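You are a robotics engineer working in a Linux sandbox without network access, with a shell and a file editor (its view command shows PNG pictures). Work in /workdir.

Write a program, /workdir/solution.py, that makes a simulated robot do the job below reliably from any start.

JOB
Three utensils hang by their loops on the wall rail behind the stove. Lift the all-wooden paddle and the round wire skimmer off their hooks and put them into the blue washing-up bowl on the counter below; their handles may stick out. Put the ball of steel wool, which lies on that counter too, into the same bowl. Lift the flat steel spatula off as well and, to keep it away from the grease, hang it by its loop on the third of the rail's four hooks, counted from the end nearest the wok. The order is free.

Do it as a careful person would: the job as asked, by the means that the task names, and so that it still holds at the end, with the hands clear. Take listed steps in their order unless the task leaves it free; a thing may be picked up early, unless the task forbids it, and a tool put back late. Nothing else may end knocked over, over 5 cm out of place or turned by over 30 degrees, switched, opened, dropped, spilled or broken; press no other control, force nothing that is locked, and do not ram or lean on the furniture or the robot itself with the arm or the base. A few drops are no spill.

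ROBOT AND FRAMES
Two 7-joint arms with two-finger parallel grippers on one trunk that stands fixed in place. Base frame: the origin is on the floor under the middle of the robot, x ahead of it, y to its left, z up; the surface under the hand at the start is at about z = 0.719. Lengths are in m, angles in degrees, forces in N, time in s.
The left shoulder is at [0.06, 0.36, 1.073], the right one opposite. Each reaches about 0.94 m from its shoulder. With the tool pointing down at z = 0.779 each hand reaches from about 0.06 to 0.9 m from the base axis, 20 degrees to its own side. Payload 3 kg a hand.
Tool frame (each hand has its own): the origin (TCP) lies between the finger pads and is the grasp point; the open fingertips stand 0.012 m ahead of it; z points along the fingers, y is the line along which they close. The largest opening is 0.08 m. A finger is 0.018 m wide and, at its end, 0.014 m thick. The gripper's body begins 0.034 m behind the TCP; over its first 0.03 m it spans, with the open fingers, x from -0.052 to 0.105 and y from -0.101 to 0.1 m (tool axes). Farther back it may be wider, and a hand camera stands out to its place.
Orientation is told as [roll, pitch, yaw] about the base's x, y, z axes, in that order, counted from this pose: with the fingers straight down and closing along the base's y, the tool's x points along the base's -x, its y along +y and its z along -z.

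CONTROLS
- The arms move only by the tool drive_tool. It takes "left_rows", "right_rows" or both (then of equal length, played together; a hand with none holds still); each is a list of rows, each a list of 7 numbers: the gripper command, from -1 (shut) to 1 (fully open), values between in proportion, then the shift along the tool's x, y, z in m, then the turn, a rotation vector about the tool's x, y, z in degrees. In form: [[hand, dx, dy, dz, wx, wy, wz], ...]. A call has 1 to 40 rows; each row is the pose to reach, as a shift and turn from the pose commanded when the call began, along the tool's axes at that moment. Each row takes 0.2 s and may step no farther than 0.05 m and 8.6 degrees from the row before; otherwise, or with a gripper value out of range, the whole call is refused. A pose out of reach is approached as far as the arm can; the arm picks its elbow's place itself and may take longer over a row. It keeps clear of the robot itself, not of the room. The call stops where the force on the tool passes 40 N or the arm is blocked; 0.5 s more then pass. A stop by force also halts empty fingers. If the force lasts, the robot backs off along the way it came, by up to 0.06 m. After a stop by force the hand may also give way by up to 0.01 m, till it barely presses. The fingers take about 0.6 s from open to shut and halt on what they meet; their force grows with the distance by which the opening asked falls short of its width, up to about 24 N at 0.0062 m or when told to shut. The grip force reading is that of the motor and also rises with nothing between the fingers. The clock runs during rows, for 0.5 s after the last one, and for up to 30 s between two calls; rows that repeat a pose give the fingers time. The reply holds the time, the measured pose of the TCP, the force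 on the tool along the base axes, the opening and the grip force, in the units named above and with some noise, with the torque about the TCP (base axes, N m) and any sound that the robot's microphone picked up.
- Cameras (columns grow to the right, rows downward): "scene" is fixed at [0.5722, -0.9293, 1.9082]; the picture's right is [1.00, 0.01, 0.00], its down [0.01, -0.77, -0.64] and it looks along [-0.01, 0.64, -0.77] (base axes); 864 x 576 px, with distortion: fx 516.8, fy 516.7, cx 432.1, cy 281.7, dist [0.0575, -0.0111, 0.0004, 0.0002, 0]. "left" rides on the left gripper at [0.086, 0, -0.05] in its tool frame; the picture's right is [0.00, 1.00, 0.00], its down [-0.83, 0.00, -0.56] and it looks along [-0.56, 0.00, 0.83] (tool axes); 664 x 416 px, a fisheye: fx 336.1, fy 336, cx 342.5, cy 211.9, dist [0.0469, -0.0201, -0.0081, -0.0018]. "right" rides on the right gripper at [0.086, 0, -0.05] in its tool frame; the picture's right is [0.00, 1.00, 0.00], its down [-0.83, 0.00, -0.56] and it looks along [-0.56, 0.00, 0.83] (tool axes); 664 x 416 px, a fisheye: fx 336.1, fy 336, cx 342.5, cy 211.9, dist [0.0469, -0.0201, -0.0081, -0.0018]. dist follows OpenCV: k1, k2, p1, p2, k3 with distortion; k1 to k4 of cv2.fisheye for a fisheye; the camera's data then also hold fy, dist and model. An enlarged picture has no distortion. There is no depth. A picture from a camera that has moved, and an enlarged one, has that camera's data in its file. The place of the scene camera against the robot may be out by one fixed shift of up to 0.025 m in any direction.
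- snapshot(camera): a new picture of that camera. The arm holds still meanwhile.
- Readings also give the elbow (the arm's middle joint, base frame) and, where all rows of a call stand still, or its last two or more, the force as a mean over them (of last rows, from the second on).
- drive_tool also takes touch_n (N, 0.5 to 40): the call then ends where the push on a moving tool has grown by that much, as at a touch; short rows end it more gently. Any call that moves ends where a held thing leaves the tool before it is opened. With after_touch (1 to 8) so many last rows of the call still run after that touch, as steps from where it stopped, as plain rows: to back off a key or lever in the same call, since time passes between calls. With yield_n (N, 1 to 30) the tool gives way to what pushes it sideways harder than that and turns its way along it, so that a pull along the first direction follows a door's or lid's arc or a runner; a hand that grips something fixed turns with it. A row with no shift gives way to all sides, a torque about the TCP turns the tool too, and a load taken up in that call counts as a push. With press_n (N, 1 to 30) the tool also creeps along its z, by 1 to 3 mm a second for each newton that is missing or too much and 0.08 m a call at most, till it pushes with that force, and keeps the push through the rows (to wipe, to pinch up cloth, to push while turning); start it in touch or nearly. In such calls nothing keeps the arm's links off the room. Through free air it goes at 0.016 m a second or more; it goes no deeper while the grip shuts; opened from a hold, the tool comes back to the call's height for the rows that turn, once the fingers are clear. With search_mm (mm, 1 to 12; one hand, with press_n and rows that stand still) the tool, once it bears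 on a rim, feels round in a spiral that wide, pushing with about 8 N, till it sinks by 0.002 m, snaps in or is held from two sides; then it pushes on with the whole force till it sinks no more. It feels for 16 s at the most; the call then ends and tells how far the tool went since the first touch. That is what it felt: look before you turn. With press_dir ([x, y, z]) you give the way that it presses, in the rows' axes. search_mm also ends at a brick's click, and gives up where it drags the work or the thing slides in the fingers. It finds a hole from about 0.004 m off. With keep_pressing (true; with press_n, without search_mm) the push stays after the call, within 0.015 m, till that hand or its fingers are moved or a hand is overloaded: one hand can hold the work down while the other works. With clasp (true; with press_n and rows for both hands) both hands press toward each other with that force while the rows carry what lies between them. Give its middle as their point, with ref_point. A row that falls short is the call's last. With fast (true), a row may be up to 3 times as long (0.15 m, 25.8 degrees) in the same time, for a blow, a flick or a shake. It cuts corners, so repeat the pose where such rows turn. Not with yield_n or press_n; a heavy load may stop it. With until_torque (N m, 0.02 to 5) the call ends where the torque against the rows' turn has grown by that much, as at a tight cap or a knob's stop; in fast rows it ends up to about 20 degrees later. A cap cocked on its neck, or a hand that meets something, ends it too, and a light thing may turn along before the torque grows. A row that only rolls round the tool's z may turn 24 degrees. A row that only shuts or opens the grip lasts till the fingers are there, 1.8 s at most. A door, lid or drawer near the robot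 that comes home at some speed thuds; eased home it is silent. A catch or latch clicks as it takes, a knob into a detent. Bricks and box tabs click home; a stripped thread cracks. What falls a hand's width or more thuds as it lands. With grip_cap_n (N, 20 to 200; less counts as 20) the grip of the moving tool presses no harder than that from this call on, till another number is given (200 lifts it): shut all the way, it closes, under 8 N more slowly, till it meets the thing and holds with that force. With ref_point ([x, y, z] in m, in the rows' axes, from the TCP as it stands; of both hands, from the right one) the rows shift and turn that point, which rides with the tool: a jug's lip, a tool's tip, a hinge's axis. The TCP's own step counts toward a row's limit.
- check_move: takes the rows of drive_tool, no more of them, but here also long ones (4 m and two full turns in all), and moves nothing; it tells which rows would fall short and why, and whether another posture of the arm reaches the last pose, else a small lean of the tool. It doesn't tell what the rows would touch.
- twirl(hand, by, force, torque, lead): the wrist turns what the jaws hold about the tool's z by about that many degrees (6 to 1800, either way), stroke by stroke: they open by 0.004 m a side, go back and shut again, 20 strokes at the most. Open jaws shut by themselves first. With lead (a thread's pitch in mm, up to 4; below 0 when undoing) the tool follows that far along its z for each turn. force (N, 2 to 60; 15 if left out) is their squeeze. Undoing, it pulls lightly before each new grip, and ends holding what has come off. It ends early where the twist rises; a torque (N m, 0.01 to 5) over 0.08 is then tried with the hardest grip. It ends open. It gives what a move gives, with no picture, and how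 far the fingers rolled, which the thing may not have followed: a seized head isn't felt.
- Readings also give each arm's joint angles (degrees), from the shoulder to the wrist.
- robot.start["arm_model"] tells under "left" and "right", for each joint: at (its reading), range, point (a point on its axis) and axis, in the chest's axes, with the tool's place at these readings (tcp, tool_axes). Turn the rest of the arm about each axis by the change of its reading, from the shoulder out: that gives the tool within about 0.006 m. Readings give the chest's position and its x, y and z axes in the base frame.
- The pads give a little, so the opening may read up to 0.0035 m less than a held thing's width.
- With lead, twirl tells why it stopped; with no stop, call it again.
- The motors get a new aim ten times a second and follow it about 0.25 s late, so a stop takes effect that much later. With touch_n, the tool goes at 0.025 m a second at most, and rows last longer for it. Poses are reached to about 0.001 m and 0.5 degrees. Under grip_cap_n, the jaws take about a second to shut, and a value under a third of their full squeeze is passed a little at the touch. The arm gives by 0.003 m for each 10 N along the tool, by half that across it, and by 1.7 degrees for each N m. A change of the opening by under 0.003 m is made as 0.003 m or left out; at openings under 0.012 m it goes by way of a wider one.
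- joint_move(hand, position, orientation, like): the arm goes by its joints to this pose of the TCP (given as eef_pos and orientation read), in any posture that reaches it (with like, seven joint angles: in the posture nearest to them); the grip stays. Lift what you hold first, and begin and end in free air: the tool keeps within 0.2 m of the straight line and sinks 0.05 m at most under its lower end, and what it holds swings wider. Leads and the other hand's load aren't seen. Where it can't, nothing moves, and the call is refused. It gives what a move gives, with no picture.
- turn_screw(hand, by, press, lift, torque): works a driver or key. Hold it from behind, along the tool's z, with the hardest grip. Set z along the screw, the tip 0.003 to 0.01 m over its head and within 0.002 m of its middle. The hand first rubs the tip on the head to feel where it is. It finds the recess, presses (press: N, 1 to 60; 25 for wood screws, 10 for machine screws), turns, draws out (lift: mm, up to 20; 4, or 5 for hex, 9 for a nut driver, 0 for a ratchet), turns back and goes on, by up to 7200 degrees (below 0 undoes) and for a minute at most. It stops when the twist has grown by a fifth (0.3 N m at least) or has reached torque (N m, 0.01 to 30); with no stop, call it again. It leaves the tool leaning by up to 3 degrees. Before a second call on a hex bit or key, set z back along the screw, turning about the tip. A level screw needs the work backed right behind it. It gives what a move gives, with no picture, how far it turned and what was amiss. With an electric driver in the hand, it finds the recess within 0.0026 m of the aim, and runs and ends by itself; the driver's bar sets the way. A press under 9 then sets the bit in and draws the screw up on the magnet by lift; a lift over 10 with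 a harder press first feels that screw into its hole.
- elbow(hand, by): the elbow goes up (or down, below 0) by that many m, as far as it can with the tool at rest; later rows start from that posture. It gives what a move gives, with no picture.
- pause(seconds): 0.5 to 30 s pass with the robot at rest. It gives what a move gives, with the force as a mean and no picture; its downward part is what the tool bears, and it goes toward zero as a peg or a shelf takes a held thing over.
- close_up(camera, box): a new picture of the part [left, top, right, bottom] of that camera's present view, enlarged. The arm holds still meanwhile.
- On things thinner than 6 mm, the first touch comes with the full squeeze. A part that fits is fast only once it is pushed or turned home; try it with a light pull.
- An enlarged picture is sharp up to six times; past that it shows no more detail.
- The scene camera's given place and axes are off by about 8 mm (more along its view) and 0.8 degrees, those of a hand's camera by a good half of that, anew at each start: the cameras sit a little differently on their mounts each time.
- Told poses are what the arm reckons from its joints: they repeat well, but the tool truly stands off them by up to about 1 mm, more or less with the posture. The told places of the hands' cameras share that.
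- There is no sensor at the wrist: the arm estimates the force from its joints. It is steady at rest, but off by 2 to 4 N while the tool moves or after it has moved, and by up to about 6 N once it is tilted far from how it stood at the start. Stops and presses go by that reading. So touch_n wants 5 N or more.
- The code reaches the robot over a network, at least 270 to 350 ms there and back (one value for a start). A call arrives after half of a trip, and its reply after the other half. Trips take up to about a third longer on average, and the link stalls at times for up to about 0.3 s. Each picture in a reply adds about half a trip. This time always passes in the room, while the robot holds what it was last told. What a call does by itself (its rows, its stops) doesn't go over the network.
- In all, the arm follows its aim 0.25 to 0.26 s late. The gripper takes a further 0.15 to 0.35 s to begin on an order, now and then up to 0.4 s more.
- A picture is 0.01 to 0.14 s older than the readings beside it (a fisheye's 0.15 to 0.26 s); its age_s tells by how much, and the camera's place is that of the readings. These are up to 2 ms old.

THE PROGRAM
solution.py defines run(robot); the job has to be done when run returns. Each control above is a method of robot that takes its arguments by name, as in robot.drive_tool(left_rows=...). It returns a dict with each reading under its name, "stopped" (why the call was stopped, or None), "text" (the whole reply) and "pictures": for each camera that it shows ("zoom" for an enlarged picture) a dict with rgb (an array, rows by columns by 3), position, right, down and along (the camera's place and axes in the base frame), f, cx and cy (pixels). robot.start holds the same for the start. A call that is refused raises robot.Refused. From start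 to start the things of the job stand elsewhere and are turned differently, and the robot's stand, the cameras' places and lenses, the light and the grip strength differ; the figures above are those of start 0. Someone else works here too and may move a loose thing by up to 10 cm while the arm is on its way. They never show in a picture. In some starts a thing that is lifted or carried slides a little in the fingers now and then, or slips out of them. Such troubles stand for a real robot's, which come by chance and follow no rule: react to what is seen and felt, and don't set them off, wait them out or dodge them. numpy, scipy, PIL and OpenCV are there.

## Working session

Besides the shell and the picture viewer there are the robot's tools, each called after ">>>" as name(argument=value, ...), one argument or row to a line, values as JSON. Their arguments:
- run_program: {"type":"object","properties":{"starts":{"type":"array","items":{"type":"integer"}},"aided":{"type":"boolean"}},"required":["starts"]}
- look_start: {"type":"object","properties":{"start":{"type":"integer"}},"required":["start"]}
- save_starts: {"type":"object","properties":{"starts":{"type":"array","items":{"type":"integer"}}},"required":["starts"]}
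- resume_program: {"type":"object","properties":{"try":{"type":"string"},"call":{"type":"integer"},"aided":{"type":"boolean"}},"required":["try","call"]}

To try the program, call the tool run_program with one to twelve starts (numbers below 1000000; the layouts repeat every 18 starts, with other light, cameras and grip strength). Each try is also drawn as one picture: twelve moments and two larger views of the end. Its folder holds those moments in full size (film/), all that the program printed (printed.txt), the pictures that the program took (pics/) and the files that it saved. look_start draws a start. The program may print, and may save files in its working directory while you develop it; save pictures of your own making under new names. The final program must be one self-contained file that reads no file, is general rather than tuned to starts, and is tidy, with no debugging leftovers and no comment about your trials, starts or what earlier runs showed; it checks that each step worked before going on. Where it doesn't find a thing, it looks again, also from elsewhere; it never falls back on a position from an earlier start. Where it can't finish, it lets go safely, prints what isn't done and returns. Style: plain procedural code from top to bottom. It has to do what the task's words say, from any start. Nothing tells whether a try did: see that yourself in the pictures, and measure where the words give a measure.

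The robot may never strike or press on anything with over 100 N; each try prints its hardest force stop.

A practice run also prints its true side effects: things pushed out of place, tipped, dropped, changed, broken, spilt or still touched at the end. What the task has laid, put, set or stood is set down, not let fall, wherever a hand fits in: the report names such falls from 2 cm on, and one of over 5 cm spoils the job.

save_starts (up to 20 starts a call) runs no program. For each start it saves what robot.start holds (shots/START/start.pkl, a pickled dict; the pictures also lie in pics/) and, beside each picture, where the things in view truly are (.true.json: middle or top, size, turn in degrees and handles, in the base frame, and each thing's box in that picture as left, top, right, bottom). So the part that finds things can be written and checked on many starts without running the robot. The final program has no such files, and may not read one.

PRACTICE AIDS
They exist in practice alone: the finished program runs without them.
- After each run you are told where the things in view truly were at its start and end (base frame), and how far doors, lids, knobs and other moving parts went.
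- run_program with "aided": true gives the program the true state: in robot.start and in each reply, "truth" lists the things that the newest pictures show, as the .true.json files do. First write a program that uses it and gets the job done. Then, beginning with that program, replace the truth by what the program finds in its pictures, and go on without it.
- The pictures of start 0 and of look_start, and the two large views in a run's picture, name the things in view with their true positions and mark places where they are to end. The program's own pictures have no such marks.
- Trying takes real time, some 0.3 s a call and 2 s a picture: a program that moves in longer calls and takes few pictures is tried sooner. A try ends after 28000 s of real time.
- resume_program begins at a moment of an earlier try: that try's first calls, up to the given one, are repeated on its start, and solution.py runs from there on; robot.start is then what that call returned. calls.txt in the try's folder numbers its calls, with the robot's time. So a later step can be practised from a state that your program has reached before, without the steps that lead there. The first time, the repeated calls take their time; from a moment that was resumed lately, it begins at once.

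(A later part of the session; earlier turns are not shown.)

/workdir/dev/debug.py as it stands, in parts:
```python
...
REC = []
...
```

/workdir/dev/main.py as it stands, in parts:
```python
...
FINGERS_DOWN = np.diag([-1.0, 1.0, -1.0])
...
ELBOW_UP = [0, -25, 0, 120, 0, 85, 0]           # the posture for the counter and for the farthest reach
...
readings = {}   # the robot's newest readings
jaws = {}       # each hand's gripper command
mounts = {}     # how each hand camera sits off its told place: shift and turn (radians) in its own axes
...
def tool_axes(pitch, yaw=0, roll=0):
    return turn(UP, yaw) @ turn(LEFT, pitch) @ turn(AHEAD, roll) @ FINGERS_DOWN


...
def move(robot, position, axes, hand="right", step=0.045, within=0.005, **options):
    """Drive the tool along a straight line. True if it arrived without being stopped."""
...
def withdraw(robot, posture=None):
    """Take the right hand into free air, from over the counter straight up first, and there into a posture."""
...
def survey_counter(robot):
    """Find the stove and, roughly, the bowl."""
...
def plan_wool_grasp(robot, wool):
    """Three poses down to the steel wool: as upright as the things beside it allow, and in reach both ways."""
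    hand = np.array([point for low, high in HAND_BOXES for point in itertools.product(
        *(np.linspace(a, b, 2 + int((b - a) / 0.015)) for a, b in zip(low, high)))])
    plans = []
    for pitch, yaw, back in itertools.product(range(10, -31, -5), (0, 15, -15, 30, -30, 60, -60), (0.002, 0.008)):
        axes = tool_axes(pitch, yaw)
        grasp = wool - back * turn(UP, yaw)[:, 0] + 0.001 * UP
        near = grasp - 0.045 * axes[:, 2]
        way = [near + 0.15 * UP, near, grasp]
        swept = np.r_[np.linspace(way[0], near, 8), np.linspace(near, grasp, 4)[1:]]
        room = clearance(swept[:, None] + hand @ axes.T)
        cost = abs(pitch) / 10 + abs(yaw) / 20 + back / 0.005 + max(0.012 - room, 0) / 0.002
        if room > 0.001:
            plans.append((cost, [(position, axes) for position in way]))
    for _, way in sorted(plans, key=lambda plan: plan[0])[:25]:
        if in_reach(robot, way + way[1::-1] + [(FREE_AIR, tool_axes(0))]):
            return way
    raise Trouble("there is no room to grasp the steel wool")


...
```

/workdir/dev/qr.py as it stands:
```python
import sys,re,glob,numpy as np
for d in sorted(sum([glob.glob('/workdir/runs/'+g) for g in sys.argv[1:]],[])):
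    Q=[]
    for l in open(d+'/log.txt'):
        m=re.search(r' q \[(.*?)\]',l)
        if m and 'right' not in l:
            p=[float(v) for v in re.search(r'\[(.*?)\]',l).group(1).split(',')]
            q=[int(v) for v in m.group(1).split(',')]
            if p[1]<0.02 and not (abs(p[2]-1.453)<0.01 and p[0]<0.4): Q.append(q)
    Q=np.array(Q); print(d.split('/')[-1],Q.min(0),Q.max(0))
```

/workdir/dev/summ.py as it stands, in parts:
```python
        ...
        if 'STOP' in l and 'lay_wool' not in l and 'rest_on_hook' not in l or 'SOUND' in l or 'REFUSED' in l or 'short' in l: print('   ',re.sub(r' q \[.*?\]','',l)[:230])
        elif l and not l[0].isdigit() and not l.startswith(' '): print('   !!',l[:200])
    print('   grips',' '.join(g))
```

>>> run_program(
  starts=[36,37,38,39,40,41,42,43,44,45,46,47],
  aided=true,
)

```text
start 36: the program ran to its end; ended at 319 s after 168 calls; force stops 0; side effects: none; picture: runs/013_start36/film.png
truly, at the start (base frame, m): wooden rice paddle middle [0.858, -0.42, 1.222], turned -90.0 degrees; washing up bowl middle [0.637, -0.428, 0.794], turned -91.0 degrees; noodle skimmer middle [0.859, -0.29, 1.21], turned -90.0 degrees; steel scourer middle [0.342, -0.567, 0.737], turned -148.0 degrees; wok spatula middle [0.858, -0.16, 1.217], turned -90.0 degrees; utensil peg three top [0.858, -0.42, 1.383], turned -90.0 degrees
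truly, at the end (base frame, m): wooden rice paddle middle [0.674, -0.469, 0.815], turned -87.0 degrees; washing up bowl middle [0.637, -0.428, 0.794], turned -91.0 degrees; noodle skimmer middle [0.671, -0.39, 0.813], turned -93.0 degrees; steel scourer middle [0.676, -0.428, 0.741], turned -144.0 degrees; wok spatula middle [0.858, -0.419, 1.217], turned -90.0 degrees; utensil peg three top [0.858, -0.42, 1.383], turned -90.0 degrees; sticky rice pot middle [0.58, -0.055, 0.943], turned 0.0 degrees
truly, parts that move: extractor fan switch turns from -10 (shut) to 10 (open) degrees: -10 at the start, -10 to -10 on the way, -10 at the end; right ring knob turns from 0 (shut) to 160 (open) degrees: -0 at the start, -0 to -0 on the way, -0 at the end
The steel wool: the steel wool is not in the hand.
The steel wool is in the bowl.
The paddle is in the bowl.
The skimmer is in the bowl.
The spatula is on the third hook.

start 37: the program ran to its end; ended at 288 s after 149 calls; force stops 0; side effects: none; picture: runs/013_start37/film.png
truly, at the start (base frame, m): wooden rice paddle middle [0.958, -0.42, 1.222], turned -90.0 degrees; washing up bowl middle [0.695, -0.44, 0.794], turned -116.0 degrees; noodle skimmer middle [0.959, -0.29, 1.21], turned -90.0 degrees; steel scourer middle [0.413, -0.401, 0.737], turned -12.0 degrees; wok spatula middle [0.958, -0.16, 1.217], turned -90.0 degrees; utensil peg three top [0.958, -0.42, 1.383], turned -90.0 degrees
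truly, at the end (base frame, m): wooden rice paddle middle [0.708, -0.492, 0.814], turned -114.0 degrees; washing up bowl middle [0.695, -0.44, 0.794], turned -116.0 degrees; noodle skimmer middle [0.743, -0.419, 0.813], turned -121.0 degrees; steel scourer middle [0.724, -0.456, 0.741], turned -41.0 degrees; wok spatula middle [0.958, -0.421, 1.217], turned -90.0 degrees; utensil peg three top [0.958, -0.42, 1.383], turned -90.0 degrees
truly, parts that move: extractor fan switch turns from -10 (shut) to 10 (open) degrees: -10 at the start, -10 to -10 on the way, -10 at the end; right ring knob turns from 0 (shut) to 160 (open) degrees: -0 at the start, -0 to -0 on the way, -0 at the end; stove cupboard right door turns from 0 (shut) to 105 (open) degrees: 0 at the start, 0 to 0 on the way, 0 at the end
The steel wool is in the bowl.
The paddle is in the bowl.
The skimmer is in the bowl.
The spatula is on the third hook.

start 38: the program ran to its end; ended at 296 s after 154 calls; force stops 0; side effects: none; picture: runs/013_start38/film.png
truly, at the start (base frame, m): wooden rice paddle middle [0.908, -0.37, 1.222], turned -90.0 degrees; washing up bowl middle [0.657, -0.432, 0.794], turned -10.0 degrees; noodle skimmer middle [0.909, -0.24, 1.21], turned -90.0 degrees; steel scourer middle [0.374, -0.002, 0.737], turned 42.0 degrees; wok spatula middle [0.908, -0.11, 1.217], turned -90.0 degrees; utensil peg three top [0.908, -0.37, 1.383], turned -90.0 degrees
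truly, at the end (base frame, m): wooden rice paddle middle [0.668, -0.476, 0.8], turned -97.0 degrees; washing up bowl middle [0.657, -0.432, 0.794], turned -10.0 degrees; noodle skimmer middle [0.692, -0.398, 0.806], turned -103.0 degrees; steel scourer middle [0.679, -0.444, 0.741], turned 40.0 degrees; wok spatula middle [0.91, -0.37, 1.217], turned -90.0 degrees; utensil peg three top [0.908, -0.37, 1.383], turned -90.0 degrees
truly, parts that move: extractor fan switch turns from -10 (shut) to 10 (open) degrees: -10 at the start, -10 to -10 on the way, -10 at the end; right ring knob turns from 0 (shut) to 160 (open) degrees: -0 at the start, -0 to -0 on the way, -0 at the end; left ring knob turns from 0 (shut) to 160 (open) degrees: -0 at the start, -0 to -0 on the way, -0 at the end; stove cupboard right door turns from 0 (shut) to 105 (open) degrees: 0 at the start, 0 to 0 on the way, 0 at the end; stove cupboard left door turns from 0 (shut) to 105 (open) degrees: 0 at the start, 0 to 0 on the way, 0 at the end
The steel wool is in the bowl.
The paddle is in the bowl.
The skimmer is in the bowl.
The spatula is on the third hook.

start 39: the program ran to its end; ended at 291 s after 148 calls; force stops 0; side effects: none; picture: runs/013_start39/film.png
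truly, at the start (base frame, m): wooden rice paddle middle [0.958, -0.42, 1.222], turned -90.0 degrees; washing up bowl middle [0.67, -0.361, 0.794], turned 0.0 degrees; noodle skimmer middle [0.959, -0.29, 1.21], turned -90.0 degrees; steel scourer middle [0.437, -0.111, 0.737], turned 17.0 degrees; wok spatula middle [0.958, -0.16, 1.217], turned -90.0 degrees; utensil peg three top [0.958, -0.42, 1.383], turned -90.0 degrees
truly, at the end (base frame, m): wooden rice paddle middle [0.69, -0.402, 0.801], turned -87.0 degrees; washing up bowl middle [0.67, -0.361, 0.794], turned 0.0 degrees; noodle skimmer middle [0.701, -0.323, 0.807], turned -93.0 degrees; steel scourer middle [0.697, -0.363, 0.741], turned 15.0 degrees; wok spatula middle [0.961, -0.419, 1.217], turned -90.0 degrees; utensil peg three top [0.958, -0.42, 1.383], turned -90.0 degrees
truly, parts that move: extractor fan switch turns from -10 (shut) to 10 (open) degrees: -10 at the start, -10 to -10 on the way, -10 at the end; right ring knob turns from 0 (shut) to 160 (open) degrees: -0 at the start, -0 to -0 on the way, -0 at the end; left ring knob turns from 0 (shut) to 160 (open) degrees: -0 at the start, -0 to -0 on the way, -0 at the end; stove cupboard right door turns from 0 (shut) to 105 (open) degrees: 0 at the start, 0 to 0 on the way, 0 at the end
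The steel wool is in the bowl.
The paddle is in the bowl.
The skimmer is in the bowl.
The spatula is on the third hook.

start 40: the program ran to its end; ended at 278 s after 147 calls; force stops 0; side effects: none; picture: runs/013_start40/film.png
truly, at the start (base frame, m): wooden rice paddle middle [0.908, -0.37, 1.222], turned -90.0 degrees; washing up bowl middle [0.637, -0.417, 0.794], turned 99.0 degrees; noodle skimmer middle [0.909, -0.24, 1.21], turned -90.0 degrees; steel scourer middle [0.375, -0.449, 0.737], turned -26.0 degrees; wok spatula middle [0.908, -0.11, 1.217], turned -90.0 degrees; utensil peg three top [0.908, -0.37, 1.383], turned -90.0 degrees
truly, at the end (base frame, m): wooden rice paddle middle [0.68, -0.452, 0.815], turned -78.0 degrees; washing up bowl middle [0.637, -0.417, 0.794], turned 99.0 degrees; noodle skimmer middle [0.664, -0.373, 0.813], turned -84.0 degrees; steel scourer middle [0.674, -0.411, 0.741], turned -14.0 degrees; wok spatula middle [0.908, -0.371, 1.217], turned -90.0 degrees; utensil peg three top [0.908, -0.37, 1.383], turned -90.0 degrees
truly, parts that move: extractor fan switch turns from -10 (shut) to 10 (open) degrees: -10 at the start, -10 to -10 on the way, -10 at the end; right ring knob turns from 0 (shut) to 160 (open) degrees: -0 at the start, -0 to -0 on the way, -0 at the end
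The steel wool is in the bowl.
The paddle is in the bowl.
The skimmer is in the bowl.
The spatula is on the third hook.

start 41: the program ran to its end; ended at 292 s after 147 calls; force stops 0; side effects: none; picture: runs/013_start41/film.png
truly, at the start (base frame, m): wooden rice paddle middle [0.908, -0.37, 1.222], turned -90.0 degrees; washing up bowl middle [0.627, -0.314, 0.794], turned 179.0 degrees; noodle skimmer middle [0.909, -0.24, 1.21], turned -90.0 degrees; steel scourer middle [0.39, -0.15, 0.737], turned -1.0 degrees; wok spatula middle [0.908, -0.11, 1.217], turned -90.0 degrees; utensil peg three top [0.908, -0.37, 1.383], turned -90.0 degrees
truly, at the end (base frame, m): wooden rice paddle middle [0.646, -0.353, 0.801], turned -87.0 degrees; washing up bowl middle [0.627, -0.314, 0.794], turned 179.0 degrees; noodle skimmer middle [0.657, -0.275, 0.806], turned -94.0 degrees; steel scourer middle [0.661, -0.313, 0.741], turned -1.0 degrees; wok spatula middle [0.909, -0.37, 1.217], turned -90.0 degrees; utensil peg three top [0.908, -0.37, 1.383], turned -90.0 degrees
truly, parts that move: extractor fan switch turns from -10 (shut) to 10 (open) degrees: -10 at the start, -10 to -10 on the way, -10 at the end; right ring knob turns from 0 (shut) to 160 (open) degrees: -0 at the start, -0 to -0 on the way, -0 at the end; stove cupboard right door turns from 0 (shut) to 105 (open) degrees: 0 at the start, 0 to 0 on the way, 0 at the end
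The steel wool is in the bowl.
The paddle is in the bowl.
The skimmer is in the bowl.
The spatula is on the third hook.

start 42: the program ran to its end; ended at 297 s after 168 calls; force stops 0; side effects: none; picture: runs/013_start42/film.png
truly, at the start (base frame, m): wooden rice paddle middle [0.858, -0.37, 1.222], turned -90.0 degrees; washing up bowl middle [0.585, -0.335, 0.794], turned -2.0 degrees; noodle skimmer middle [0.859, -0.24, 1.21], turned -90.0 degrees; steel scourer middle [0.334, -0.227, 0.737], turned 99.0 degrees; wok spatula middle [0.858, -0.11, 1.217], turned -90.0 degrees; utensil peg three top [0.858, -0.37, 1.383], turned -90.0 degrees
truly, at the end (base frame, m): wooden rice paddle middle [0.604, -0.378, 0.801], turned -90.0 degrees; washing up bowl middle [0.585, -0.335, 0.794], turned -2.0 degrees; noodle skimmer middle [0.619, -0.299, 0.807], turned -95.0 degrees; steel scourer middle [0.623, -0.337, 0.741], turned 96.0 degrees; wok spatula middle [0.86, -0.369, 1.217], turned -90.0 degrees; utensil peg three top [0.858, -0.37, 1.383], turned -90.0 degrees
truly, parts that move: extractor fan switch turns from -10 (shut) to 10 (open) degrees: -10 at the start, -10 to -10 on the way, -10 at the end; right ring knob turns from 0 (shut) to 160 (open) degrees: -0 at the start, -0 to -0 on the way, -0 at the end; stove cupboard right door turns from 0 (shut) to 105 (open) degrees: 0 at the start, 0 to 0 on the way, 0 at the end
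The steel wool: the steel wool is not in the hand.
The steel wool is in the bowl.
The paddle is in the bowl.
The skimmer is in the bowl.
The spatula is on the third hook.

start 43: the program ran to its end; ended at 271 s after 148 calls; force stops 0; side effects: none; picture: runs/013_start43/film.png
truly, at the start (base frame, m): wooden rice paddle middle [0.858, -0.42, 1.222], turned -90.0 degrees; washing up bowl middle [0.57, -0.499, 0.794], turned 0.0 degrees; noodle skimmer middle [0.859, -0.29, 1.21], turned -90.0 degrees; steel scourer middle [0.312, -0.279, 0.737], turned 179.0 degrees; wok spatula middle [0.858, -0.16, 1.217], turned -90.0 degrees; utensil peg three top [0.858, -0.42, 1.383], turned -90.0 degrees
truly, at the end (base frame, m): wooden rice paddle middle [0.589, -0.538, 0.8], turned -88.0 degrees; washing up bowl middle [0.57, -0.499, 0.794], turned 0.0 degrees; noodle skimmer middle [0.6, -0.46, 0.807], turned -93.0 degrees; steel scourer middle [0.602, -0.501, 0.741], turned 179.0 degrees; wok spatula middle [0.857, -0.42, 1.217], turned -90.0 degrees; utensil peg three top [0.858, -0.42, 1.383], turned -90.0 degrees; sticky rice pot middle [0.58, -0.055, 0.943], turned 0.0 degrees
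truly, parts that move: extractor fan switch turns from -10 (shut) to 10 (open) degrees: -10 at the start, -10 to -10 on the way, -10 at the end; right ring knob turns from 0 (shut) to 160 (open) degrees: -0 at the start, -0 to -0 on the way, -0 at the end; stove cupboard right door turns from 0 (shut) to 105 (open) degrees: 0 at the start, 0 to 0 on the way, 0 at the end
The steel wool is in the bowl.
The paddle is in the bowl.
The skimmer is in the bowl.
The spatula is on the third hook.

start 44: the program ran to its end; ended at 300 s after 153 calls; force stops 0; side effects: none; picture: runs/013_start44/film.png
truly, at the start (base frame, m): wooden rice paddle middle [0.858, -0.37, 1.222], turned -90.0 degrees; washing up bowl middle [0.633, -0.416, 0.794], turned -98.0 degrees; noodle skimmer middle [0.859, -0.24, 1.21], turned -90.0 degrees; steel scourer middle [0.367, -0.24, 0.737], turned 22.0 degrees; wok spatula middle [0.858, -0.11, 1.217], turned -90.0 degrees; utensil peg three top [0.858, -0.37, 1.383], turned -90.0 degrees
truly, at the end (base frame, m): wooden rice paddle middle [0.664, -0.459, 0.815], turned -94.0 degrees; washing up bowl middle [0.633, -0.416, 0.794], turned -97.0 degrees; noodle skimmer middle [0.672, -0.38, 0.813], turned -101.0 degrees; steel scourer middle [0.667, -0.411, 0.741], turned 7.0 degrees; wok spatula middle [0.858, -0.37, 1.217], turned -90.0 degrees; utensil peg three top [0.858, -0.37, 1.383], turned -90.0 degrees
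truly, parts that move: extractor fan switch turns from -10 (shut) to 10 (open) degrees: -10 at the start, -10 to -10 on the way, -10 at the end; right ring knob turns from 0 (shut) to 160 (open) degrees: -0 at the start, -0 to -0 on the way, -0 at the end; stove cupboard right door turns from 0 (shut) to 105 (open) degrees: 0 at the start, 0 to 0 on the way, 0 at the end
The steel wool is in the bowl.
The paddle is in the bowl.
The skimmer is in the bowl.
The spatula is on the third hook.

start 45: the program ran to its end; ended at 338 s after 177 calls; force stops 0; side effects: none; picture: runs/013_start45/film.png
truly, at the start (base frame, m): wooden rice paddle middle [0.858, -0.42, 1.222], turned -90.0 degrees; washing up bowl middle [0.627, -0.44, 0.794], turned 4.0 degrees; noodle skimmer middle [0.859, -0.29, 1.21], turned -90.0 degrees; steel scourer middle [0.319, -0.142, 0.737], turned -99.0 degrees; wok spatula middle [0.858, -0.16, 1.217], turned -90.0 degrees; utensil peg three top [0.858, -0.42, 1.383], turned -90.0 degrees
truly, at the end (base frame, m): wooden rice paddle middle [0.65, -0.476, 0.801], turned -84.0 degrees; washing up bowl middle [0.627, -0.44, 0.794], turned 4.0 degrees; noodle skimmer middle [0.657, -0.396, 0.807], turned -89.0 degrees; steel scourer middle [0.656, -0.437, 0.741], turned -91.0 degrees; wok spatula middle [0.859, -0.42, 1.217], turned -90.0 degrees; utensil peg three top [0.858, -0.42, 1.383], turned -90.0 degrees; sticky rice pot middle [0.58, -0.055, 0.943], turned 0.0 degrees
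truly, parts that move: extractor fan switch turns from -10 (shut) to 10 (open) degrees: -10 at the start, -10 to -10 on the way, -10 at the end; right ring knob turns from 0 (shut) to 160 (open) degrees: -0 at the start, -0 to -0 on the way, -0 at the end; stove cupboard right door turns from 0 (shut) to 105 (open) degrees: 0 at the start, 0 to 0 on the way, 0 at the end; left ring knob turns from 0 (shut) to 160 (open) degrees: -0 at the start, -0 to -0 on the way, -0 at the end
The steel wool: the steel wool is not in the hand.
The steel wool is in the bowl.
The paddle is in the bowl.
The skimmer is in the bowl.
The spatula is on the third hook.

start 46: the program ran to its end; ended at 288 s after 148 calls; force stops 0; side effects: none; picture: runs/013_start46/film.png
truly, at the start (base frame, m): wooden rice paddle middle [0.858, -0.42, 1.222], turned -90.0 degrees; washing up bowl middle [0.584, -0.403, 0.794], turned 81.0 degrees; noodle skimmer middle [0.859, -0.29, 1.21], turned -90.0 degrees; steel scourer middle [0.318, -0.26, 0.737], turned -28.0 degrees; wok spatula middle [0.858, -0.16, 1.217], turned -90.0 degrees; utensil peg three top [0.858, -0.42, 1.383], turned -90.0 degrees
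truly, at the end (base frame, m): wooden rice paddle middle [0.61, -0.447, 0.814], turned -97.0 degrees; washing up bowl middle [0.584, -0.403, 0.794], turned 81.0 degrees; noodle skimmer middle [0.624, -0.369, 0.813], turned -104.0 degrees; steel scourer middle [0.618, -0.409, 0.741], turned -38.0 degrees; wok spatula middle [0.861, -0.42, 1.217], turned -90.0 degrees; utensil peg three top [0.858, -0.42, 1.383], turned -90.0 degrees; sticky rice pot middle [0.58, -0.055, 0.943], turned 0.0 degrees
truly, parts that move: extractor fan switch turns from -10 (shut) to 10 (open) degrees: -10 at the start, -10 to -10 on the way, -10 at the end; right ring knob turns from 0 (shut) to 160 (open) degrees: -0 at the start, -0 to -0 on the way, -0 at the end; stove cupboard right door turns from 0 (shut) to 105 (open) degrees: 0 at the start, 0 to 0 on the way, 0 at the end
The steel wool is in the bowl.
The paddle is in the bowl.
The skimmer is in the bowl.
The spatula is on the third hook.

start 47: the program ran to its end; ended at 291 s after 149 calls; force stops 0; side effects: none; picture: runs/013_start47/film.png
truly, at the start (base frame, m): wooden rice paddle middle [0.908, -0.37, 1.222], turned -90.0 degrees; washing up bowl middle [0.657, -0.408, 0.794], turned 11.0 degrees; noodle skimmer middle [0.909, -0.24, 1.21], turned -90.0 degrees; steel scourer middle [0.374, -0.279, 0.737], turned 55.0 degrees; wok spatula middle [0.908, -0.11, 1.217], turned -90.0 degrees; utensil peg three top [0.908, -0.37, 1.383], turned -90.0 degrees
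truly, at the end (base frame, m): wooden rice paddle middle [0.683, -0.443, 0.801], turned -77.0 degrees; washing up bowl middle [0.657, -0.408, 0.794], turned 11.0 degrees; noodle skimmer middle [0.677, -0.364, 0.806], turned -82.0 degrees; steel scourer middle [0.689, -0.402, 0.741], turned 66.0 degrees; wok spatula middle [0.908, -0.368, 1.217], turned -90.0 degrees; utensil peg three top [0.908, -0.37, 1.383], turned -90.0 degrees
truly, parts that move: extractor fan switch turns from -10 (shut) to 10 (open) degrees: -10 at the start, -10 to -10 on the way, -10 at the end; right ring knob turns from 0 (shut) to 160 (open) degrees: -0 at the start, -0 to -0 on the way, -0 at the end; stove cupboard right door turns from 0 (shut) to 105 (open) degrees: 0 at the start, 0 to 0 on the way, 0 at the end
The steel wool is in the bowl.
The paddle is in the bowl.
The skimmer is in the bowl.
The spatula is on the third hook.
```

```bash
cd /workdir && sed -i "s/        elif l and not l\[0\].isdigit() and not l.startswith(' '):/        elif l and not l[0].isdigit() and not l.startswith(' ') and not re.match(r'The [a-z ]+ is (in|on) the',l):/" dev/summ.py; python dev/summ.py '013_*'; python dev/qr.py '013_*'
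```

```text
== 013_start36 layout 0
   rail err [0.2, -0.1, 0.2, -0.4, -0.6, 0.2, -0.4, -1.1, 0.3]
   !! The steel wool: the steel wool is not in the hand.
   grips 87/-9.7 88/-9.4 100/-9.8 100/-10.0 101/-9.8
== 013_start37 layout 1
   rail err [0.0, 0.8, -0.5, -0.6, 0.9, -0.5, 0.0, 0.2, -0.6]
   grips 87/-9.8 88/-9.6 101/-9.8 100/-9.9 100/-9.7
== 013_start38 layout 2
   rail err [0.4, -0.0, -0.1, -0.7, -0.4, -0.2, -1.0, -0.8, -0.2]
   grips 87/-10.1 87/-9.4 100/-9.8 99/-9.9 100/-9.4
== 013_start39 layout 3
   rail err [0.0, -1.0, 0.0, -0.8, -1.1, 0.2, -0.7, -1.2, 0.4]
   grips 88/-10.0 88/-9.6 99/-9.7 99/-9.9 100/-9.5
== 013_start40 layout 4
   rail err [0.3, 1.1, 0.7, -0.2, 1.2, 0.7, 0.4, 0.7, 0.6]
   grips 88/-10.0 89/-9.5 100/-9.8 99/-9.8 100/-9.6
== 013_start41 layout 5
   rail err [-1.1, 1.6, 0.2, -1.6, 0.6, 0.2, -1.3, -0.4, 0.2]
   grips 86/-9.2 87/-9.2 100/-9.8 99/-9.9 100/-9.9
== 013_start42 layout 6
   rail err [-1.1, -1.2, 1.0, -2.2, -1.7, 0.7, -2.5, -2.4, 0.5]
   !! The steel wool: the steel wool is not in the hand.
    55 settle/bring/pick_wool/plan_wool_grasp/in_reach right hand would fall short: row 1, 2, 5, 6 (row 1: joint 4 at its end (1 is at the shoulder); short by 0.003 m and 2.0 degrees; another posture of the arm reaches the last pose)
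    56 settle/bring/pick_wool/plan_wool_grasp/in_reach right hand would fall short: row 1, 2, 3, 4, 5 (row 1: joint 4 at its end (1 is at the shoulder); short by 0.011 m and 7.0 degrees; another posture of the arm reaches the last pos
   grips 86/-10.0 85/-9.3 99/-10.0 95/-13.4 96/-13.3
== 013_start43 layout 7
   rail err [-0.6, -0.0, 0.3, -1.6, -0.4, 0.0, -1.8, -1.1, -0.3]
   grips 87/-10.2 86/-9.3 99/-9.8 97/-9.6 99/-9.8
== 013_start44 layout 8
   rail err [-0.6, 1.5, 0.1, -1.1, 1.2, -0.1, -0.8, 0.5, -0.4]
   grips 87/-10.2 88/-9.2 99/-9.8 99/-9.8 99/-9.8
== 013_start45 layout 9
   rail err [-1.5, -0.2, 0.3, -2.2, -0.4, 0.0, -2.1, -0.8, -0.2]
   !! The steel wool: the steel wool is not in the hand.
    93 settle/bring/unhook/follow_hook/carry t 180.5 [0.811, -0.4194, 1.302] [-1.0, -62.3, -0.9] F [0.3, -0.1, 1.7] gap 0.0184 STOP stopped in row 4 (right hand): the force on the tool changed by as much as was asked; the commanded po
   grips 81/-8.6 80/-8.6 87/-9.2 99/-10.1 98/-10.2 100/-10.2
== 013_start46 layout 10
   rail err [-1.6, 1.3, 0.1, -1.9, 0.9, 0.0, -1.4, 0.3, 0.0]
   grips 87/-9.8 87/-9.4 99/-9.4 99/-9.5 100/-9.0
== 013_start47 layout 11
   rail err [1.8, 0.2, 0.4, 0.7, -0.4, 0.2, 0.3, -0.8, 0.1]
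   grips 89/-9.9 89/-9.8 101/-9.8 99/-9.9 100/-9.9
013_start36 [-111  -34  -33   77 -124   -1  -67] [  6  74 140 163  46 111 110]
013_start37 [-111  -33  -17   25 -115   -8  -51] [ 19  72 139 163  27 117 102]
013_start38 [-111  -75 -114   54 -121   -9  -33] [123  73 140 151  12 112 118]
013_start39 [-111  -53  -16   28 -115  -30  -44] [ 18  76 140 162  12 114 101]
013_start40 [-111  -37  -16   54 -121   -5  -33] [  4  77 140 168  16 111 111]
013_start41 [-111  -43   -5   55 -121  -31  -33] [ 12  71 139 173  11 110 113]
013_start42 [-123  -81   -4   73 -124    2  -49] [ 12  71 140 174 120 110 114]
013_start43 [-145  -78   -6   77 -124   15  -55] [  7  76 140 173 110 110 110]
013_start44 [-111  -41  -28   73 -124  -15  -31] [ 39  71 140 171  18 110 114]
013_start45 [-111  -60   -3   77 -124  -31  -35] [ 17  74 148 173  55 110 110]
013_start46 [-137  -75   -3   77 -124   14  -40] [  8  72 140 170 108 110 112]
013_start47 [-111  -37   -7   54 -121   -5  -34] [ 14  78 140 168  11 112 111]
```

```bash
cd /workdir && for d in runs/009_* runs/010_* runs/012_* runs/013_*; do echo -n "$(basename $d): "; grep "> find_wool" $d/log.txt | grep -o "(\[[0-9., -]*\]" | uniq | tr '\n' ' '; echo; done | grep -E "\] \(.*\] \(.*\] \(|\] \(.*\] \(" | awk 'NF>8' | head -40; for r in 42 45 43; do cat runs/013_start$r/log.txt | cut -c1-200 | sed 's/F \[[^]]*\] //' | grep "_wool" | grep -v "lay_wool\|snapshot\|plan_wool_grasp \[" ; echo; done
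```

```text
009_start4: ([0.375, -0.449, 0.737] ([0.394, -0.512, 0.737] ([0.672, -0.412, 0.741] 
010_start18: ([0.342, -0.567, 0.737] ([0.397, -0.525, 0.737] ([0.673, -0.428, 0.741] 
010_start19: ([0.413, -0.401, 0.737] ([0.466, -0.457, 0.737] ([0.724, -0.455, 0.741] 
012_start14: ([0.43, -0.455, 0.737] ([0.435, -0.519, 0.737] ([0.753, -0.417, 0.741] 
012_start16: ([0.376, -0.338, 0.737] ([0.406, -0.384, 0.737] ([0.698, -0.333, 0.741] 
012_start17: ([0.428, -0.31, 0.737] ([0.401, -0.362, 0.737] ([0.725, -0.378, 0.741] 
013_start36: ([0.342, -0.567, 0.737] ([0.419, -0.547, 0.737] ([0.676, -0.428, 0.741] 
013_start42: ([0.334, -0.227, 0.737] ([0.36, -0.278, 0.737] ([0.623, -0.337, 0.741] 
013_start45: ([0.319, -0.142, 0.737] ([0.334, -0.116, 0.737] ([0.656, -0.437, 0.741] 
29 settle/bring/locate_wool/counter_views/withdraw t 51.2 [0.4811, -0.3821, 1.2196] [0.7, 0.1, 0.2] gap 0.0802 q [-1, -25, -2, 122, 0, 83, -3]  
30 settle/bring/locate_wool/counter_views/withdraw t 52.2 [0.4799, -0.3802, 1.2197] [0.1, 0.1, 0.2] gap 0.0802 q [-1, -25, -2, 122, -1, 83, -2]  
31 settle/bring/locate_wool/counter_views t 54.1 [0.3805, -0.2693, 1.0995] [-0.2, 12.0, -0.3] gap 0.0802 q [5, -33, 8, 144, 6, 80, 10]  
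     > find_wool [ 0.331  -0.2279  0.741 ] ([0.334, -0.227, 0.737], 99.0, 0) (0.5s)
33 settle/bring/locate_wool t 56.3 [0.3507, -0.228, 1.1002] [-0.2, 9.9, 0.2] gap 0.0802 q [8, -38, 12, 147, 10, 80, 14]  
34 settle/bring/locate_wool t 57.7 [0.3512, -0.2274, 0.9704] [0.4, 10.1, -0.1] gap 0.0802 q [9, -28, 14, 160, 13, 57, 13]  
     > find_wool [ 0.3331 -0.2279  0.741 ] ([0.334, -0.227, 0.737], 99.0, 0) (0.1s)
36 settle/bring/pick_wool/plan_wool_grasp/in_reach every row is in reach
37 settle/bring/pick_wool/set_jaws t 60.5 [0.3511, -0.2275, 0.9703] [0.4, 10.0, -0.1] gap 0.0802 q [9, -28, 14, 160, 13, 57, 13]  
38 settle/bring/pick_wool t 61.8 [0.332, -0.228, 0.9366] [-0.3, 0.3, -0.3] gap 0.0802 q [11, -32, 18, 171, 14, 41, 16]  
39 settle/bring/pick_wool t 64.2 [0.3314, -0.2275, 0.7878] [-0.1, -0.4, 0.2] gap 0.0802 q [12, 8, 6, 170, -30, 2, 47]  
     > find_wool [ 0.3474 -0.267   0.741 ] ([0.36, -0.278, 0.737], 97.0, 0) (0.1s)
41 settle/bring/pick_wool t 65.8 [0.3309, -0.2273, 0.7866] [0.1, 0.1, 0.3] gap 0.0802 q [9, 8, 8, 170, -28, 2, 46]  
42 settle/bring/pick_wool t 67.6 [0.3305, -0.2293, 0.9368] [0.2, -0.1, -0.3] gap 0.0802 q [3, -35, 28, 171, 24, 43, 10]  
43 settle/bring/pick_wool/withdraw t 68.8 [0.3308, -0.2292, 1.0002] [0.2, 0.0, -0.3] gap 0.0802 q [4, -45, 24, 166, 20, 57, 10]  
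44 settle/bring/pick_wool/withdraw t 71.0 [0.481, -0.3804, 1.2202] [0.0, 0.1, 0.3] gap 0.0802 q [-11, -25, 7, 122, 3, 83, -6]  
     > find_wool None ([0.36, -0.278, 0.737], 97.0, 0) (0.1s)
48 settle/bring/locate_wool/counter_views/withdraw t 76.3 [0.48, -0.3797, 1.2196] [-0.2, -0.3, -0.1] gap 0.0802 q [-11, -25, 7, 123, 3, 82, -5]  
49 settle/bring/locate_wool/counter_views/withdraw t 77.7 [0.4802, -0.3799, 1.2199] [-0.3, -0.1, -0.1] gap 0.0802 q [-3, -25, 0, 122, 0, 82, -2]  
50 settle/bring/locate_wool/counter_views t 79.5 [0.3791, -0.2694, 1.1] [0.2, 11.9, 0.0] gap 0.0802 q [5, -33, 8, 144, 7, 80, 9]  
     > find_wool [ 0.357  -0.2803  0.741 ] ([0.36, -0.278, 0.737], 97.0, 0) (0.4s)
52 settle/bring/locate_wool t 81.4 [0.3775, -0.2807, 1.1003] [0.2, 10.4, 0.0] gap 0.0802 q [5, -35, 7, 146, 6, 80, 8]  
53 settle/bring/locate_wool t 82.8 [0.3765, -0.2801, 0.9712] [0.1, 10.0, 0.1] gap 0.0802 q [5, -26, 8, 159, 7, 57, 8]  
     > find_wool [ 0.3592 -0.2803  0.741 ] ([0.36, -0.278, 0.737], 97.0, 0) (0.1s)
55 settle/bring/pick_wool/plan_wool_grasp/in_reach right hand would fall short: row 1, 2, 5, 6 (row 1: joint 4 at its end (1 is at the shoulder); short by 0.003 m and 2.0 degrees; another posture of t
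56 settle/bring/pick_wool/plan_wool_grasp/in_reach right hand would fall short: row 1, 2, 3, 4, 5 (row 1: joint 4 at its end (1 is at the shoulder); short by 0.011 m and 7.0 degrees; another posture o
57 settle/bring/pick_wool/plan_wool_grasp/in_reach every row is in reach
58 settle/bring/pick_wool/set_jaws t 86.1 [0.3773, -0.2803, 0.9709] [0.1, 9.8, 0.1] gap 0.0802 q [5, -26, 8, 159, 7, 56, 8]  
59 settle/bring/pick_wool t 89.0 [0.3438, -0.2809, 0.9361] [-0.1, -10.0, 0.0] gap 0.0802 q [-30, -66, 66, 174, 68, 59, -26]  
60 settle/bring/pick_wool t 91.4 [0.3425, -0.2802, 0.786] [0.0, -9.9, 0.0] gap 0.0802 q [-54, -61, 110, 167, 111, 50, -45]  
     > find_wool [ 0.3479 -0.2783  0.741 ] ([0.36, -0.278, 0.737], 97.0, 0) (0.1s)
62 settle/bring/pick_wool t 94.6 [0.352, -0.2807, 0.7417] [0.0, -9.9, 0.0] gap 0.0802 q [-63, -66, 120, 162, 120, 51, -49]  
63 settle/bring/pick_wool/set_jaws t 96.8 [0.3521, -0.2805, 0.7421] [0.0, -9.9, 0.1] gap 0.0471 q [-63, -65, 120, 162, 120, 51, -49]  
64 settle/bring/pick_wool t 98.2 [0.3428, -0.2798, 0.7865] [0.0, -9.9, 0.1] gap 0.041 q [-54, -61, 110, 167, 111, 50, -45]  
65 settle/bring/pick_wool t 99.9 [0.3424, -0.2804, 0.9361] [-0.1, -10.4, 0.1] gap 0.041 q [-34, -77, 71, 173, 75, 70, -30]  
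66 settle/bring/pick_wool/withdraw t 101.1 [0.3424, -0.2804, 1.0] [-0.2, -10.4, 0.0] gap 0.041 q [-36, -81, 58, 170, 61, 78, -28]  
67 settle/bring/pick_wool/withdraw t 103.4 [0.4807, -0.3808, 1.2196] [0.0, 0.0, -0.2] gap 0.041 q [-74, -46, 48, 120, 33, 94, -33]  
     > find_wool [ 0.6193 -0.3386  0.741 ] ([0.623, -0.337, 0.741], 96.0, 0) (0.1s)
     > find_wool [ 0.6218 -0.3413  0.741 ] ([0.623, -0.337, 0.741], 96.0, 0) (0.1s)

29 settle/bring/locate_wool/counter_views/withdraw t 55.6 [0.4791, -0.3802, 1.2194] [0.2, 0.0, 0.0] gap 0.0799 q [-1, -25, -1, 122, 0, 83, -2]  
30 settle/bring/locate_wool/counter_views/withdraw t 56.6 [0.4793, -0.379, 1.2203] [0.2, 0.0, 0.0] gap 0.0799 q [-1, -25, -1, 122, 0, 83, -2]  
31 settle/bring/locate_wool/counter_views t 59.2 [0.3809, -0.2718, 1.0993] [-0.2, 11.9, -0.3] gap 0.0799 q [5, -33, 8, 144, 6, 80, 10]  
     > find_wool [ 0.317  -0.1421  0.741 ] ([0.319, -0.142, 0.737], -99.0, 0) (0.4s)
33 settle/bring/locate_wool t 61.8 [0.3364, -0.1413, 1.1003] [-0.4, 10.2, 0.0] gap 0.0799 q [12, -33, 20, 143, 15, 78, 24]  
34 settle/bring/locate_wool t 63.2 [0.3371, -0.1419, 0.9703] [0.3, 10.0, 0.2] gap 0.0799 q [13, -23, 23, 155, 18, 56, 22]  
     > find_wool [ 0.3198 -0.1424  0.741 ] ([0.319, -0.142, 0.737], -99.0, 0) (0.1s)
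36 settle/bring/pick_wool/plan_wool_grasp/in_reach every row is in reach
37 settle/bring/pick_wool/set_jaws t 66.0 [0.3372, -0.1419, 0.9703] [0.3, 9.9, 0.2] gap 0.0799 q [13, -23, 24, 155, 18, 55, 22]  
38 settle/bring/pick_wool t 67.5 [0.3107, -0.1425, 0.9366] [0.1, -9.9, -0.1] gap 0.0799 q [17, -32, 34, 171, 19, 30, 31]  
39 settle/bring/pick_wool t 70.4 [0.3098, -0.1421, 0.7857] [-0.2, -10.3, -0.1] gap 0.0799 q [-97, -15, 141, 169, -13, -8, 59]  
     > find_wool [ 0.3496 -0.1115  0.741 ] ([0.334, -0.116, 0.737], -100.0, 0) (0.0s)
41 settle/bring/pick_wool t 71.9 [0.3103, -0.143, 0.7869] [0.4, -9.9, 0.3] gap 0.0799 q [-100, -14, 142, 170, -15, -9, 58]  
42 settle/bring/pick_wool t 74.0 [0.3098, -0.141, 0.9355] [-0.1, -9.9, 0.0] gap 0.0799 q [-93, 40, 128, 167, -56, 46, 83]  
43 settle/bring/pick_wool/withdraw t 75.2 [0.3099, -0.1419, 1.0001] [0.0, -9.8, -0.1] gap 0.0799 q [-94, 50, 136, 164, -48, 60, 78]  
44 settle/bring/pick_wool/withdraw t 77.9 [0.479, -0.3785, 1.2214] [0.1, -0.3, 0.2] gap 0.0799 q [-101, 56, 130, 119, -41, 101, 36]  
     > find_wool None ([0.334, -0.116, 0.737], -100.0, 0) (0.1s)
48 settle/bring/locate_wool/counter_views/withdraw t 84.9 [0.4813, -0.3792, 1.2201] [0.0, 0.0, 0.1] gap 0.0799 q [-103, 54, 129, 119, -39, 99, 34]  
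49 settle/bring/locate_wool/counter_views/withdraw t 90.5 [0.4802, -0.3803, 1.2194] [-0.2, 0.2, 0.1] gap 0.0799 q [-1, -25, -1, 122, -1, 83, -2]  
50 settle/bring/locate_wool/counter_views t 92.4 [0.3796, -0.2694, 1.0999] [-0.1, 11.6, -0.3] gap 0.0799 q [5, -33, 8, 144, 7, 80, 10]  
     > find_wool [ 0.3351 -0.1168  0.741 ] ([0.334, -0.116, 0.737], -100.0, 0) (0.4s)
52 settle/bring/locate_wool t 94.9 [0.3557, -0.1161, 1.1014] [0.2, 10.4, 0.1] gap 0.0799 q [12, -27, 21, 138, 15, 77, 26]  
53 settle/bring/locate_wool t 96.3 [0.355, -0.1171, 0.9709] [0.0, 10.0, 0.1] gap 0.0799 q [13, -17, 25, 150, 16, 55, 26]  
     > find_wool [ 0.334  -0.1159  0.741 ] ([0.334, -0.116, 0.737], -100.0, 0) (0.1s)
55 settle/bring/pick_wool/plan_wool_grasp/in_reach every row is in reach
56 settle/bring/pick_wool/set_jaws t 98.9 [0.3552, -0.117, 0.9707] [0.1, 9.9, 0.1] gap 0.0799 q [13, -17, 25, 150, 16, 55, 26]  
57 settle/bring/pick_wool t 100.9 [0.3098, -0.116, 0.9305] [0.2, -30.0, -0.2] gap 0.0799 q [1, -41, 73, 173, 46, 15, 28]  
58 settle/bring/pick_wool t 103.3 [0.3093, -0.1161, 0.7807] [0.0, -30.2, 0.1] gap 0.0799 q [-72, -33, 142, 169, 22, -26, 54]  
     > find_wool [ 0.3131 -0.1166  0.741 ] ([0.334, -0.116, 0.737], -100.0, 0) (0.0s)
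60 settle/bring/pick_wool t 106.5 [0.3324, -0.1166, 0.7422] [-0.1, -30.1, 0.2] gap 0.0799 q [-84, -42, 148, 163, 15, -31, 59]  
61 settle/bring/pick_wool/set_jaws t 109.1 [0.3321, -0.1164, 0.7425] [0.0, -30.0, 0.1] gap 0.0425 q [-84, -42, 148, 163, 15, -31, 59]  
62 settle/bring/pick_wool t 110.6 [0.3093, -0.1163, 0.7802] [-0.2, -29.9, 0.2] gap 0.0422 q [-72, -33, 141, 169, 21, -25, 55]  
63 settle/bring/pick_wool t 112.3 [0.3101, -0.1154, 0.9313] [-0.2, -29.8, -0.1] gap 0.0422 q [-2, -46, 77, 172, 55, 19, 22]  
64 settle/bring/pick_wool/withdraw t 113.5 [0.3092, -0.1158, 1.0] [-0.3, -29.8, 0.0] gap 0.0422 q [5, -60, 63, 170, 46, 37, 23]  
65 settle/bring/pick_wool/withdraw t 116.7 [0.4796, -0.381, 1.2187] [0.3, -0.4, 0.0] gap 0.0408 q [-28, -27, 20, 123, 10, 83, -12]  
     > find_wool [ 0.655  -0.4381  0.741 ] ([0.656, -0.437, 0.741], -91.0, 0) (0.1s)
     > find_wool [ 0.6554 -0.4387  0.741 ] ([0.656, -0.437, 0.741], -91.0, 0) (0.1s)

29 settle/bring/locate_wool/counter_views/withdraw t 51.7 [0.4801, -0.3795, 1.2196] [0.1, 0.4, -0.1] gap 0.08 q [-1, -25, -1, 122, 0, 83, -2]  
30 settle/bring/locate_wool/counter_views/withdraw t 52.8 [0.4804, -0.3805, 1.2199] [0.0, -0.2, -0.1] gap 0.08 q [-1, -25, -1, 122, -1, 82, -2]  
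31 settle/bring/locate_wool/counter_views t 54.6 [0.3784, -0.2696, 1.1006] [-0.1, 12.0, 0.2] gap 0.08 q [5, -33, 8, 144, 7, 81, 9]  
     > find_wool [ 0.3075 -0.2794  0.741 ] ([0.312, -0.279, 0.737], 179.0, 0) (0.4s)
33 settle/bring/locate_wool t 56.8 [0.3289, -0.2791, 1.0996] [-0.1, 10.1, -0.3] gap 0.08 q [6, -45, 8, 152, 7, 83, 10]  
34 settle/bring/locate_wool t 58.2 [0.3256, -0.2797, 0.9712] [0.4, 10.2, 0.3] gap 0.08 q [7, -36, 9, 166, 10, 60, 8]  
     > find_wool [ 0.312  -0.2798  0.741 ] ([0.312, -0.279, 0.737], 179.0, 0) (0.1s)
36 settle/bring/pick_wool/plan_wool_grasp/in_reach every row is in reach
37 settle/bring/pick_wool/set_jaws t 60.8 [0.3256, -0.2794, 0.9708] [0.4, 10.0, 0.3] gap 0.08 q [7, -36, 9, 167, 10, 60, 8]  
38 settle/bring/pick_wool t 62.4 [0.3102, -0.2798, 0.9361] [-0.4, 0.2, 0.1] gap 0.08 q [-28, -64, 60, 173, 57, 68, -22]  
39 settle/bring/pick_wool t 64.8 [0.3105, -0.2793, 0.7878] [0.0, -0.1, 0.0] gap 0.08 q [-51, -61, 106, 169, 100, 59, -39]  
     > find_wool [ 0.3157 -0.2786  0.741 ] ([0.312, -0.279, 0.737], 179.0, 0) (0.0s)
41 settle/bring/pick_wool t 68.1 [0.3104, -0.2792, 0.7419] [-0.1, -0.2, 0.0] gap 0.08 q [-59, -64, 118, 165, 110, 57, -43]  
42 settle/bring/pick_wool/set_jaws t 70.1 [0.3103, -0.279, 0.7418] [0.0, -0.1, 0.0] gap 0.0451 q [-59, -64, 118, 165, 110, 57, -43]  
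43 settle/bring/pick_wool t 71.5 [0.3097, -0.2803, 0.7866] [0.0, -0.1, 0.0] gap 0.04 q [-51, -61, 106, 169, 100, 58, -39]  
44 settle/bring/pick_wool t 73.2 [0.3106, -0.2802, 0.9366] [0.1, 0.2, 0.0] gap 0.04 q [-34, -74, 66, 172, 64, 78, -27]  
45 settle/bring/pick_wool/withdraw t 74.4 [0.3112, -0.2808, 1.0007] [0.0, 0.2, 0.0] gap 0.04 q [-36, -78, 53, 168, 52, 86, -26]  
46 settle/bring/pick_wool/withdraw t 76.8 [0.4787, -0.3819, 1.2199] [0.1, 0.2, 0.0] gap 0.04 q [-71, -44, 47, 120, 31, 93, -32]  
     > find_wool [ 0.5998 -0.5017  0.741 ] ([0.602, -0.501, 0.741], 179.0, 0) (0.1s)
     > find_wool [ 0.6019 -0.5026  0.741 ] ([0.602, -0.501, 0.741], 179.0, 0) (0.1s)
```

```bash
cd /workdir && sed -i 's/itertools.product(range(10, -31, -5), (0, 15/itertools.product(range(25, -31, -5), (0, 15/' dev/main.py && cat > dev/e8.py <<'EOF'

def run(robot):
    readings.update(robot.start); jaws.update(left=1.0, right=1.0); mounts.update(left=np.zeros(6), right=np.zeros(6))
    survey_counter(robot)
    pts = [(x, y) for y in (0.02, -0.07, -0.13, -0.18, -0.23, -0.28, -0.33, -0.39) for x in (0.29, 0.32, 0.345)] + [(x, y) for x in (0.38, 0.42) for y in (-0.255, -0.28, -0.33)]
    for x, y in pts:
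        wool = np.array([x, y, 0.741])
        withdraw(robot, ELBOW_UP)
        move(robot, np.array([x + 0.02, y, 1.1]), tool_axes(10)); move(robot, np.array([x + 0.02, y, 0.97]), tool_axes(10))
        n = len(REC)
        try: high, near, grasp = plan_wool_grasp(robot, wool)
        except Trouble as t:
            print('P', x, y, t, len(REC) - n); continue
        n = len(REC) - n
        e = Rotation.from_matrix(grasp[1] @ FINGERS_DOWN).as_euler('xyz', degrees=True).round()
        ok = [move(robot, *high), move(robot, *near, step=0.02, within=0.002), move(robot, *grasp, step=0.005, touch_n=7)]
        q = np.round(readings['right_joint angles'])
        ok += [move(robot, *near, step=0.02), move(robot, *high)]
        print('P', x, y, 'checks', n, e[1:], ''.join('+' if o else '-' for o in ok), q)
    withdraw(robot)
EOF
cat dev/main.py dev/e8.py dev/debug.py > solution.py
```

```text
(no output)
```

>>> run_program(
  starts=[0],
  aided=true,
)

```text
start 0: the program ran to its end; ended at 652 s after 354 calls; force stops 7, the hardest at 61 N; side effects: none; picture: runs/014_start0/film.png
truly, at the start (base frame, m): wooden rice paddle middle [0.858, -0.42, 1.222], turned -90.0 degrees; washing up bowl middle [0.637, -0.428, 0.794], turned -91.0 degrees; noodle skimmer middle [0.859, -0.29, 1.21], turned -90.0 degrees; steel scourer middle [0.342, -0.567, 0.737], turned -148.0 degrees; wok spatula middle [0.858, -0.16, 1.217], turned -90.0 degrees; utensil peg three top [0.858, -0.42, 1.383], turned -90.0 degrees
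truly, at the end (base frame, m): wooden rice paddle middle [0.858, -0.42, 1.222], turned -90.0 degrees; washing up bowl middle [0.637, -0.428, 0.794], turned -91.0 degrees; noodle skimmer middle [0.859, -0.29, 1.21], turned -90.0 degrees; steel scourer middle [0.342, -0.567, 0.737], turned -148.0 degrees; wok spatula middle [0.858, -0.16, 1.217], turned -90.0 degrees; utensil peg three top [0.858, -0.42, 1.383], turned -90.0 degrees; sticky rice pot middle [0.58, -0.055, 0.943], turned 0.0 degrees
truly, parts that move: right ring knob turns from 0 (shut) to 160 (open) degrees: -0 at the start, -0 to -0 on the way, 0 at the end; left ring knob turns from 0 (shut) to 160 (open) degrees: -0 at the start, -0 to -0 on the way, -0 at the end; stove cupboard right door turns from 0 (shut) to 105 (open) degrees: 0 at the start, 0 to 0 on the way, 0 at the end
P 0.29 0.02 checks 1 [0. 0.] +++++ [ 34.  29.  17. 142. -41.  13.  90.]
P 0.32 0.02 checks 1 [-25.   0.] +++++ [104.  40. -44. 144. -36.  -5. 106.]
P 0.345 0.02 checks 1 [-30.   0.] +++++ [-70. -46. 135. 146. -10.  -9.  88.]
P 0.29 -0.07 checks 1 [0. 0.] +++++ [ 31.  24.  10. 153. -52.   5.  92.]
P 0.32 -0.07 checks 1 [-10.   0.] ++-++ [ 60.  27. -20. 148. -76.  -2. 120.]
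P 0.345 -0.07 checks 1 [-30.   0.] +++++ [-71. -47. 131. 157. -13. -22.  87.]
P 0.29 -0.13 checks 1 [0. 0.] +++++ [ 34.  22.  -3. 158. -62.  -1.  94.]
P 0.32 -0.13 checks 1 [0. 0.] +++++ [ 31.  23.   0. 157. -50.   0.  81.]
P 0.345 -0.13 checks 1 [0. 0.] ++-++ [ 21.  17.  10. 158. -33.   6.  63.]
P 0.29 -0.18 checks 1 [0. 0.] +++++ [-53. -49. 121. 160. 102.  41. -26.]
P 0.32 -0.18 checks 1 [0. 0.] +++++ [ 36.  22. -12. 162. -48.  -6.  72.]
P 0.345 -0.18 checks 1 [0. 0.] ++-++ [ 19.  15.   5. 163. -33.   2.  56.]
P 0.29 -0.23 checks 1 [0. 0.] +++++ [-44. -68. 117. 165. 111.  62. -30.]
P 0.32 -0.23 checks 1 [0. 0.] +++++ [-67. -46. 122. 160. 102.  39. -39.]
P 0.345 -0.23 checks 1 [0. 0.] ++-++ [ 18.  13.  -2. 167. -34.  -0.  50.]
P 0.29 -0.28 checks 2 [5. 0.] +++++ [-55. -67. 117. 167. 107.  65. -40.]
P 0.32 -0.28 checks 1 [0. 0.] +++++ [-58. -69. 117. 164. 111.  62. -42.]
P 0.345 -0.28 checks 1 [0. 0.] +++++ [-79. -46. 123. 159. 101.  38. -50.]
P 0.29 -0.33 checks 6 [10.  0.] +++++ [-88. -39. 124. 165.  90.  38. -52.]
P 0.32 -0.33 checks 1 [0. 0.] +++++ [-61. -78. 118. 167. 115.  72. -48.]
P 0.345 -0.33 checks 1 [0. 0.] +++++ [-88. -45. 123. 160. 102.  37. -60.]
P 0.29 -0.39 checks 6 [10.  0.] +---+ [ 43. -54. -68. 173. -57.  65.  33.]
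P 0.32 -0.39 checks 1 [0. 0.] +++++ [-74. -78. 118. 167. 115.  72. -62.]
P 0.345 -0.39 checks 1 [0. 0.] +---+ [ 60.  -5. -77. 174. -34.   9.  17.]
P 0.38 -0.255 checks 1 [0. 0.] +---+ [  4.  -0.  15. 167.   2.  13.  17.]
P 0.38 -0.28 checks 1 [0. 0.] +---+ [  2.   7.  10. 167.  -9.   6.  20.]
P 0.38 -0.33 checks 1 [0. 0.] +++++ [  7.  21.  -2. 165.  -4.  -6.   8.]
P 0.42 -0.255 checks 1 [-15.   0.] +---+ [-106.   -8.  122.  169.  -18.   -8.   34.]
P 0.42 -0.28 checks 1 [-25.   0.] ++-++ [-72. -49. 116. 159. 134.  31. -74.]
P 0.42 -0.33 checks 1 [-25.   0.] +++++ [-87. -55. 124. 155. 142.  36. -86.]
```

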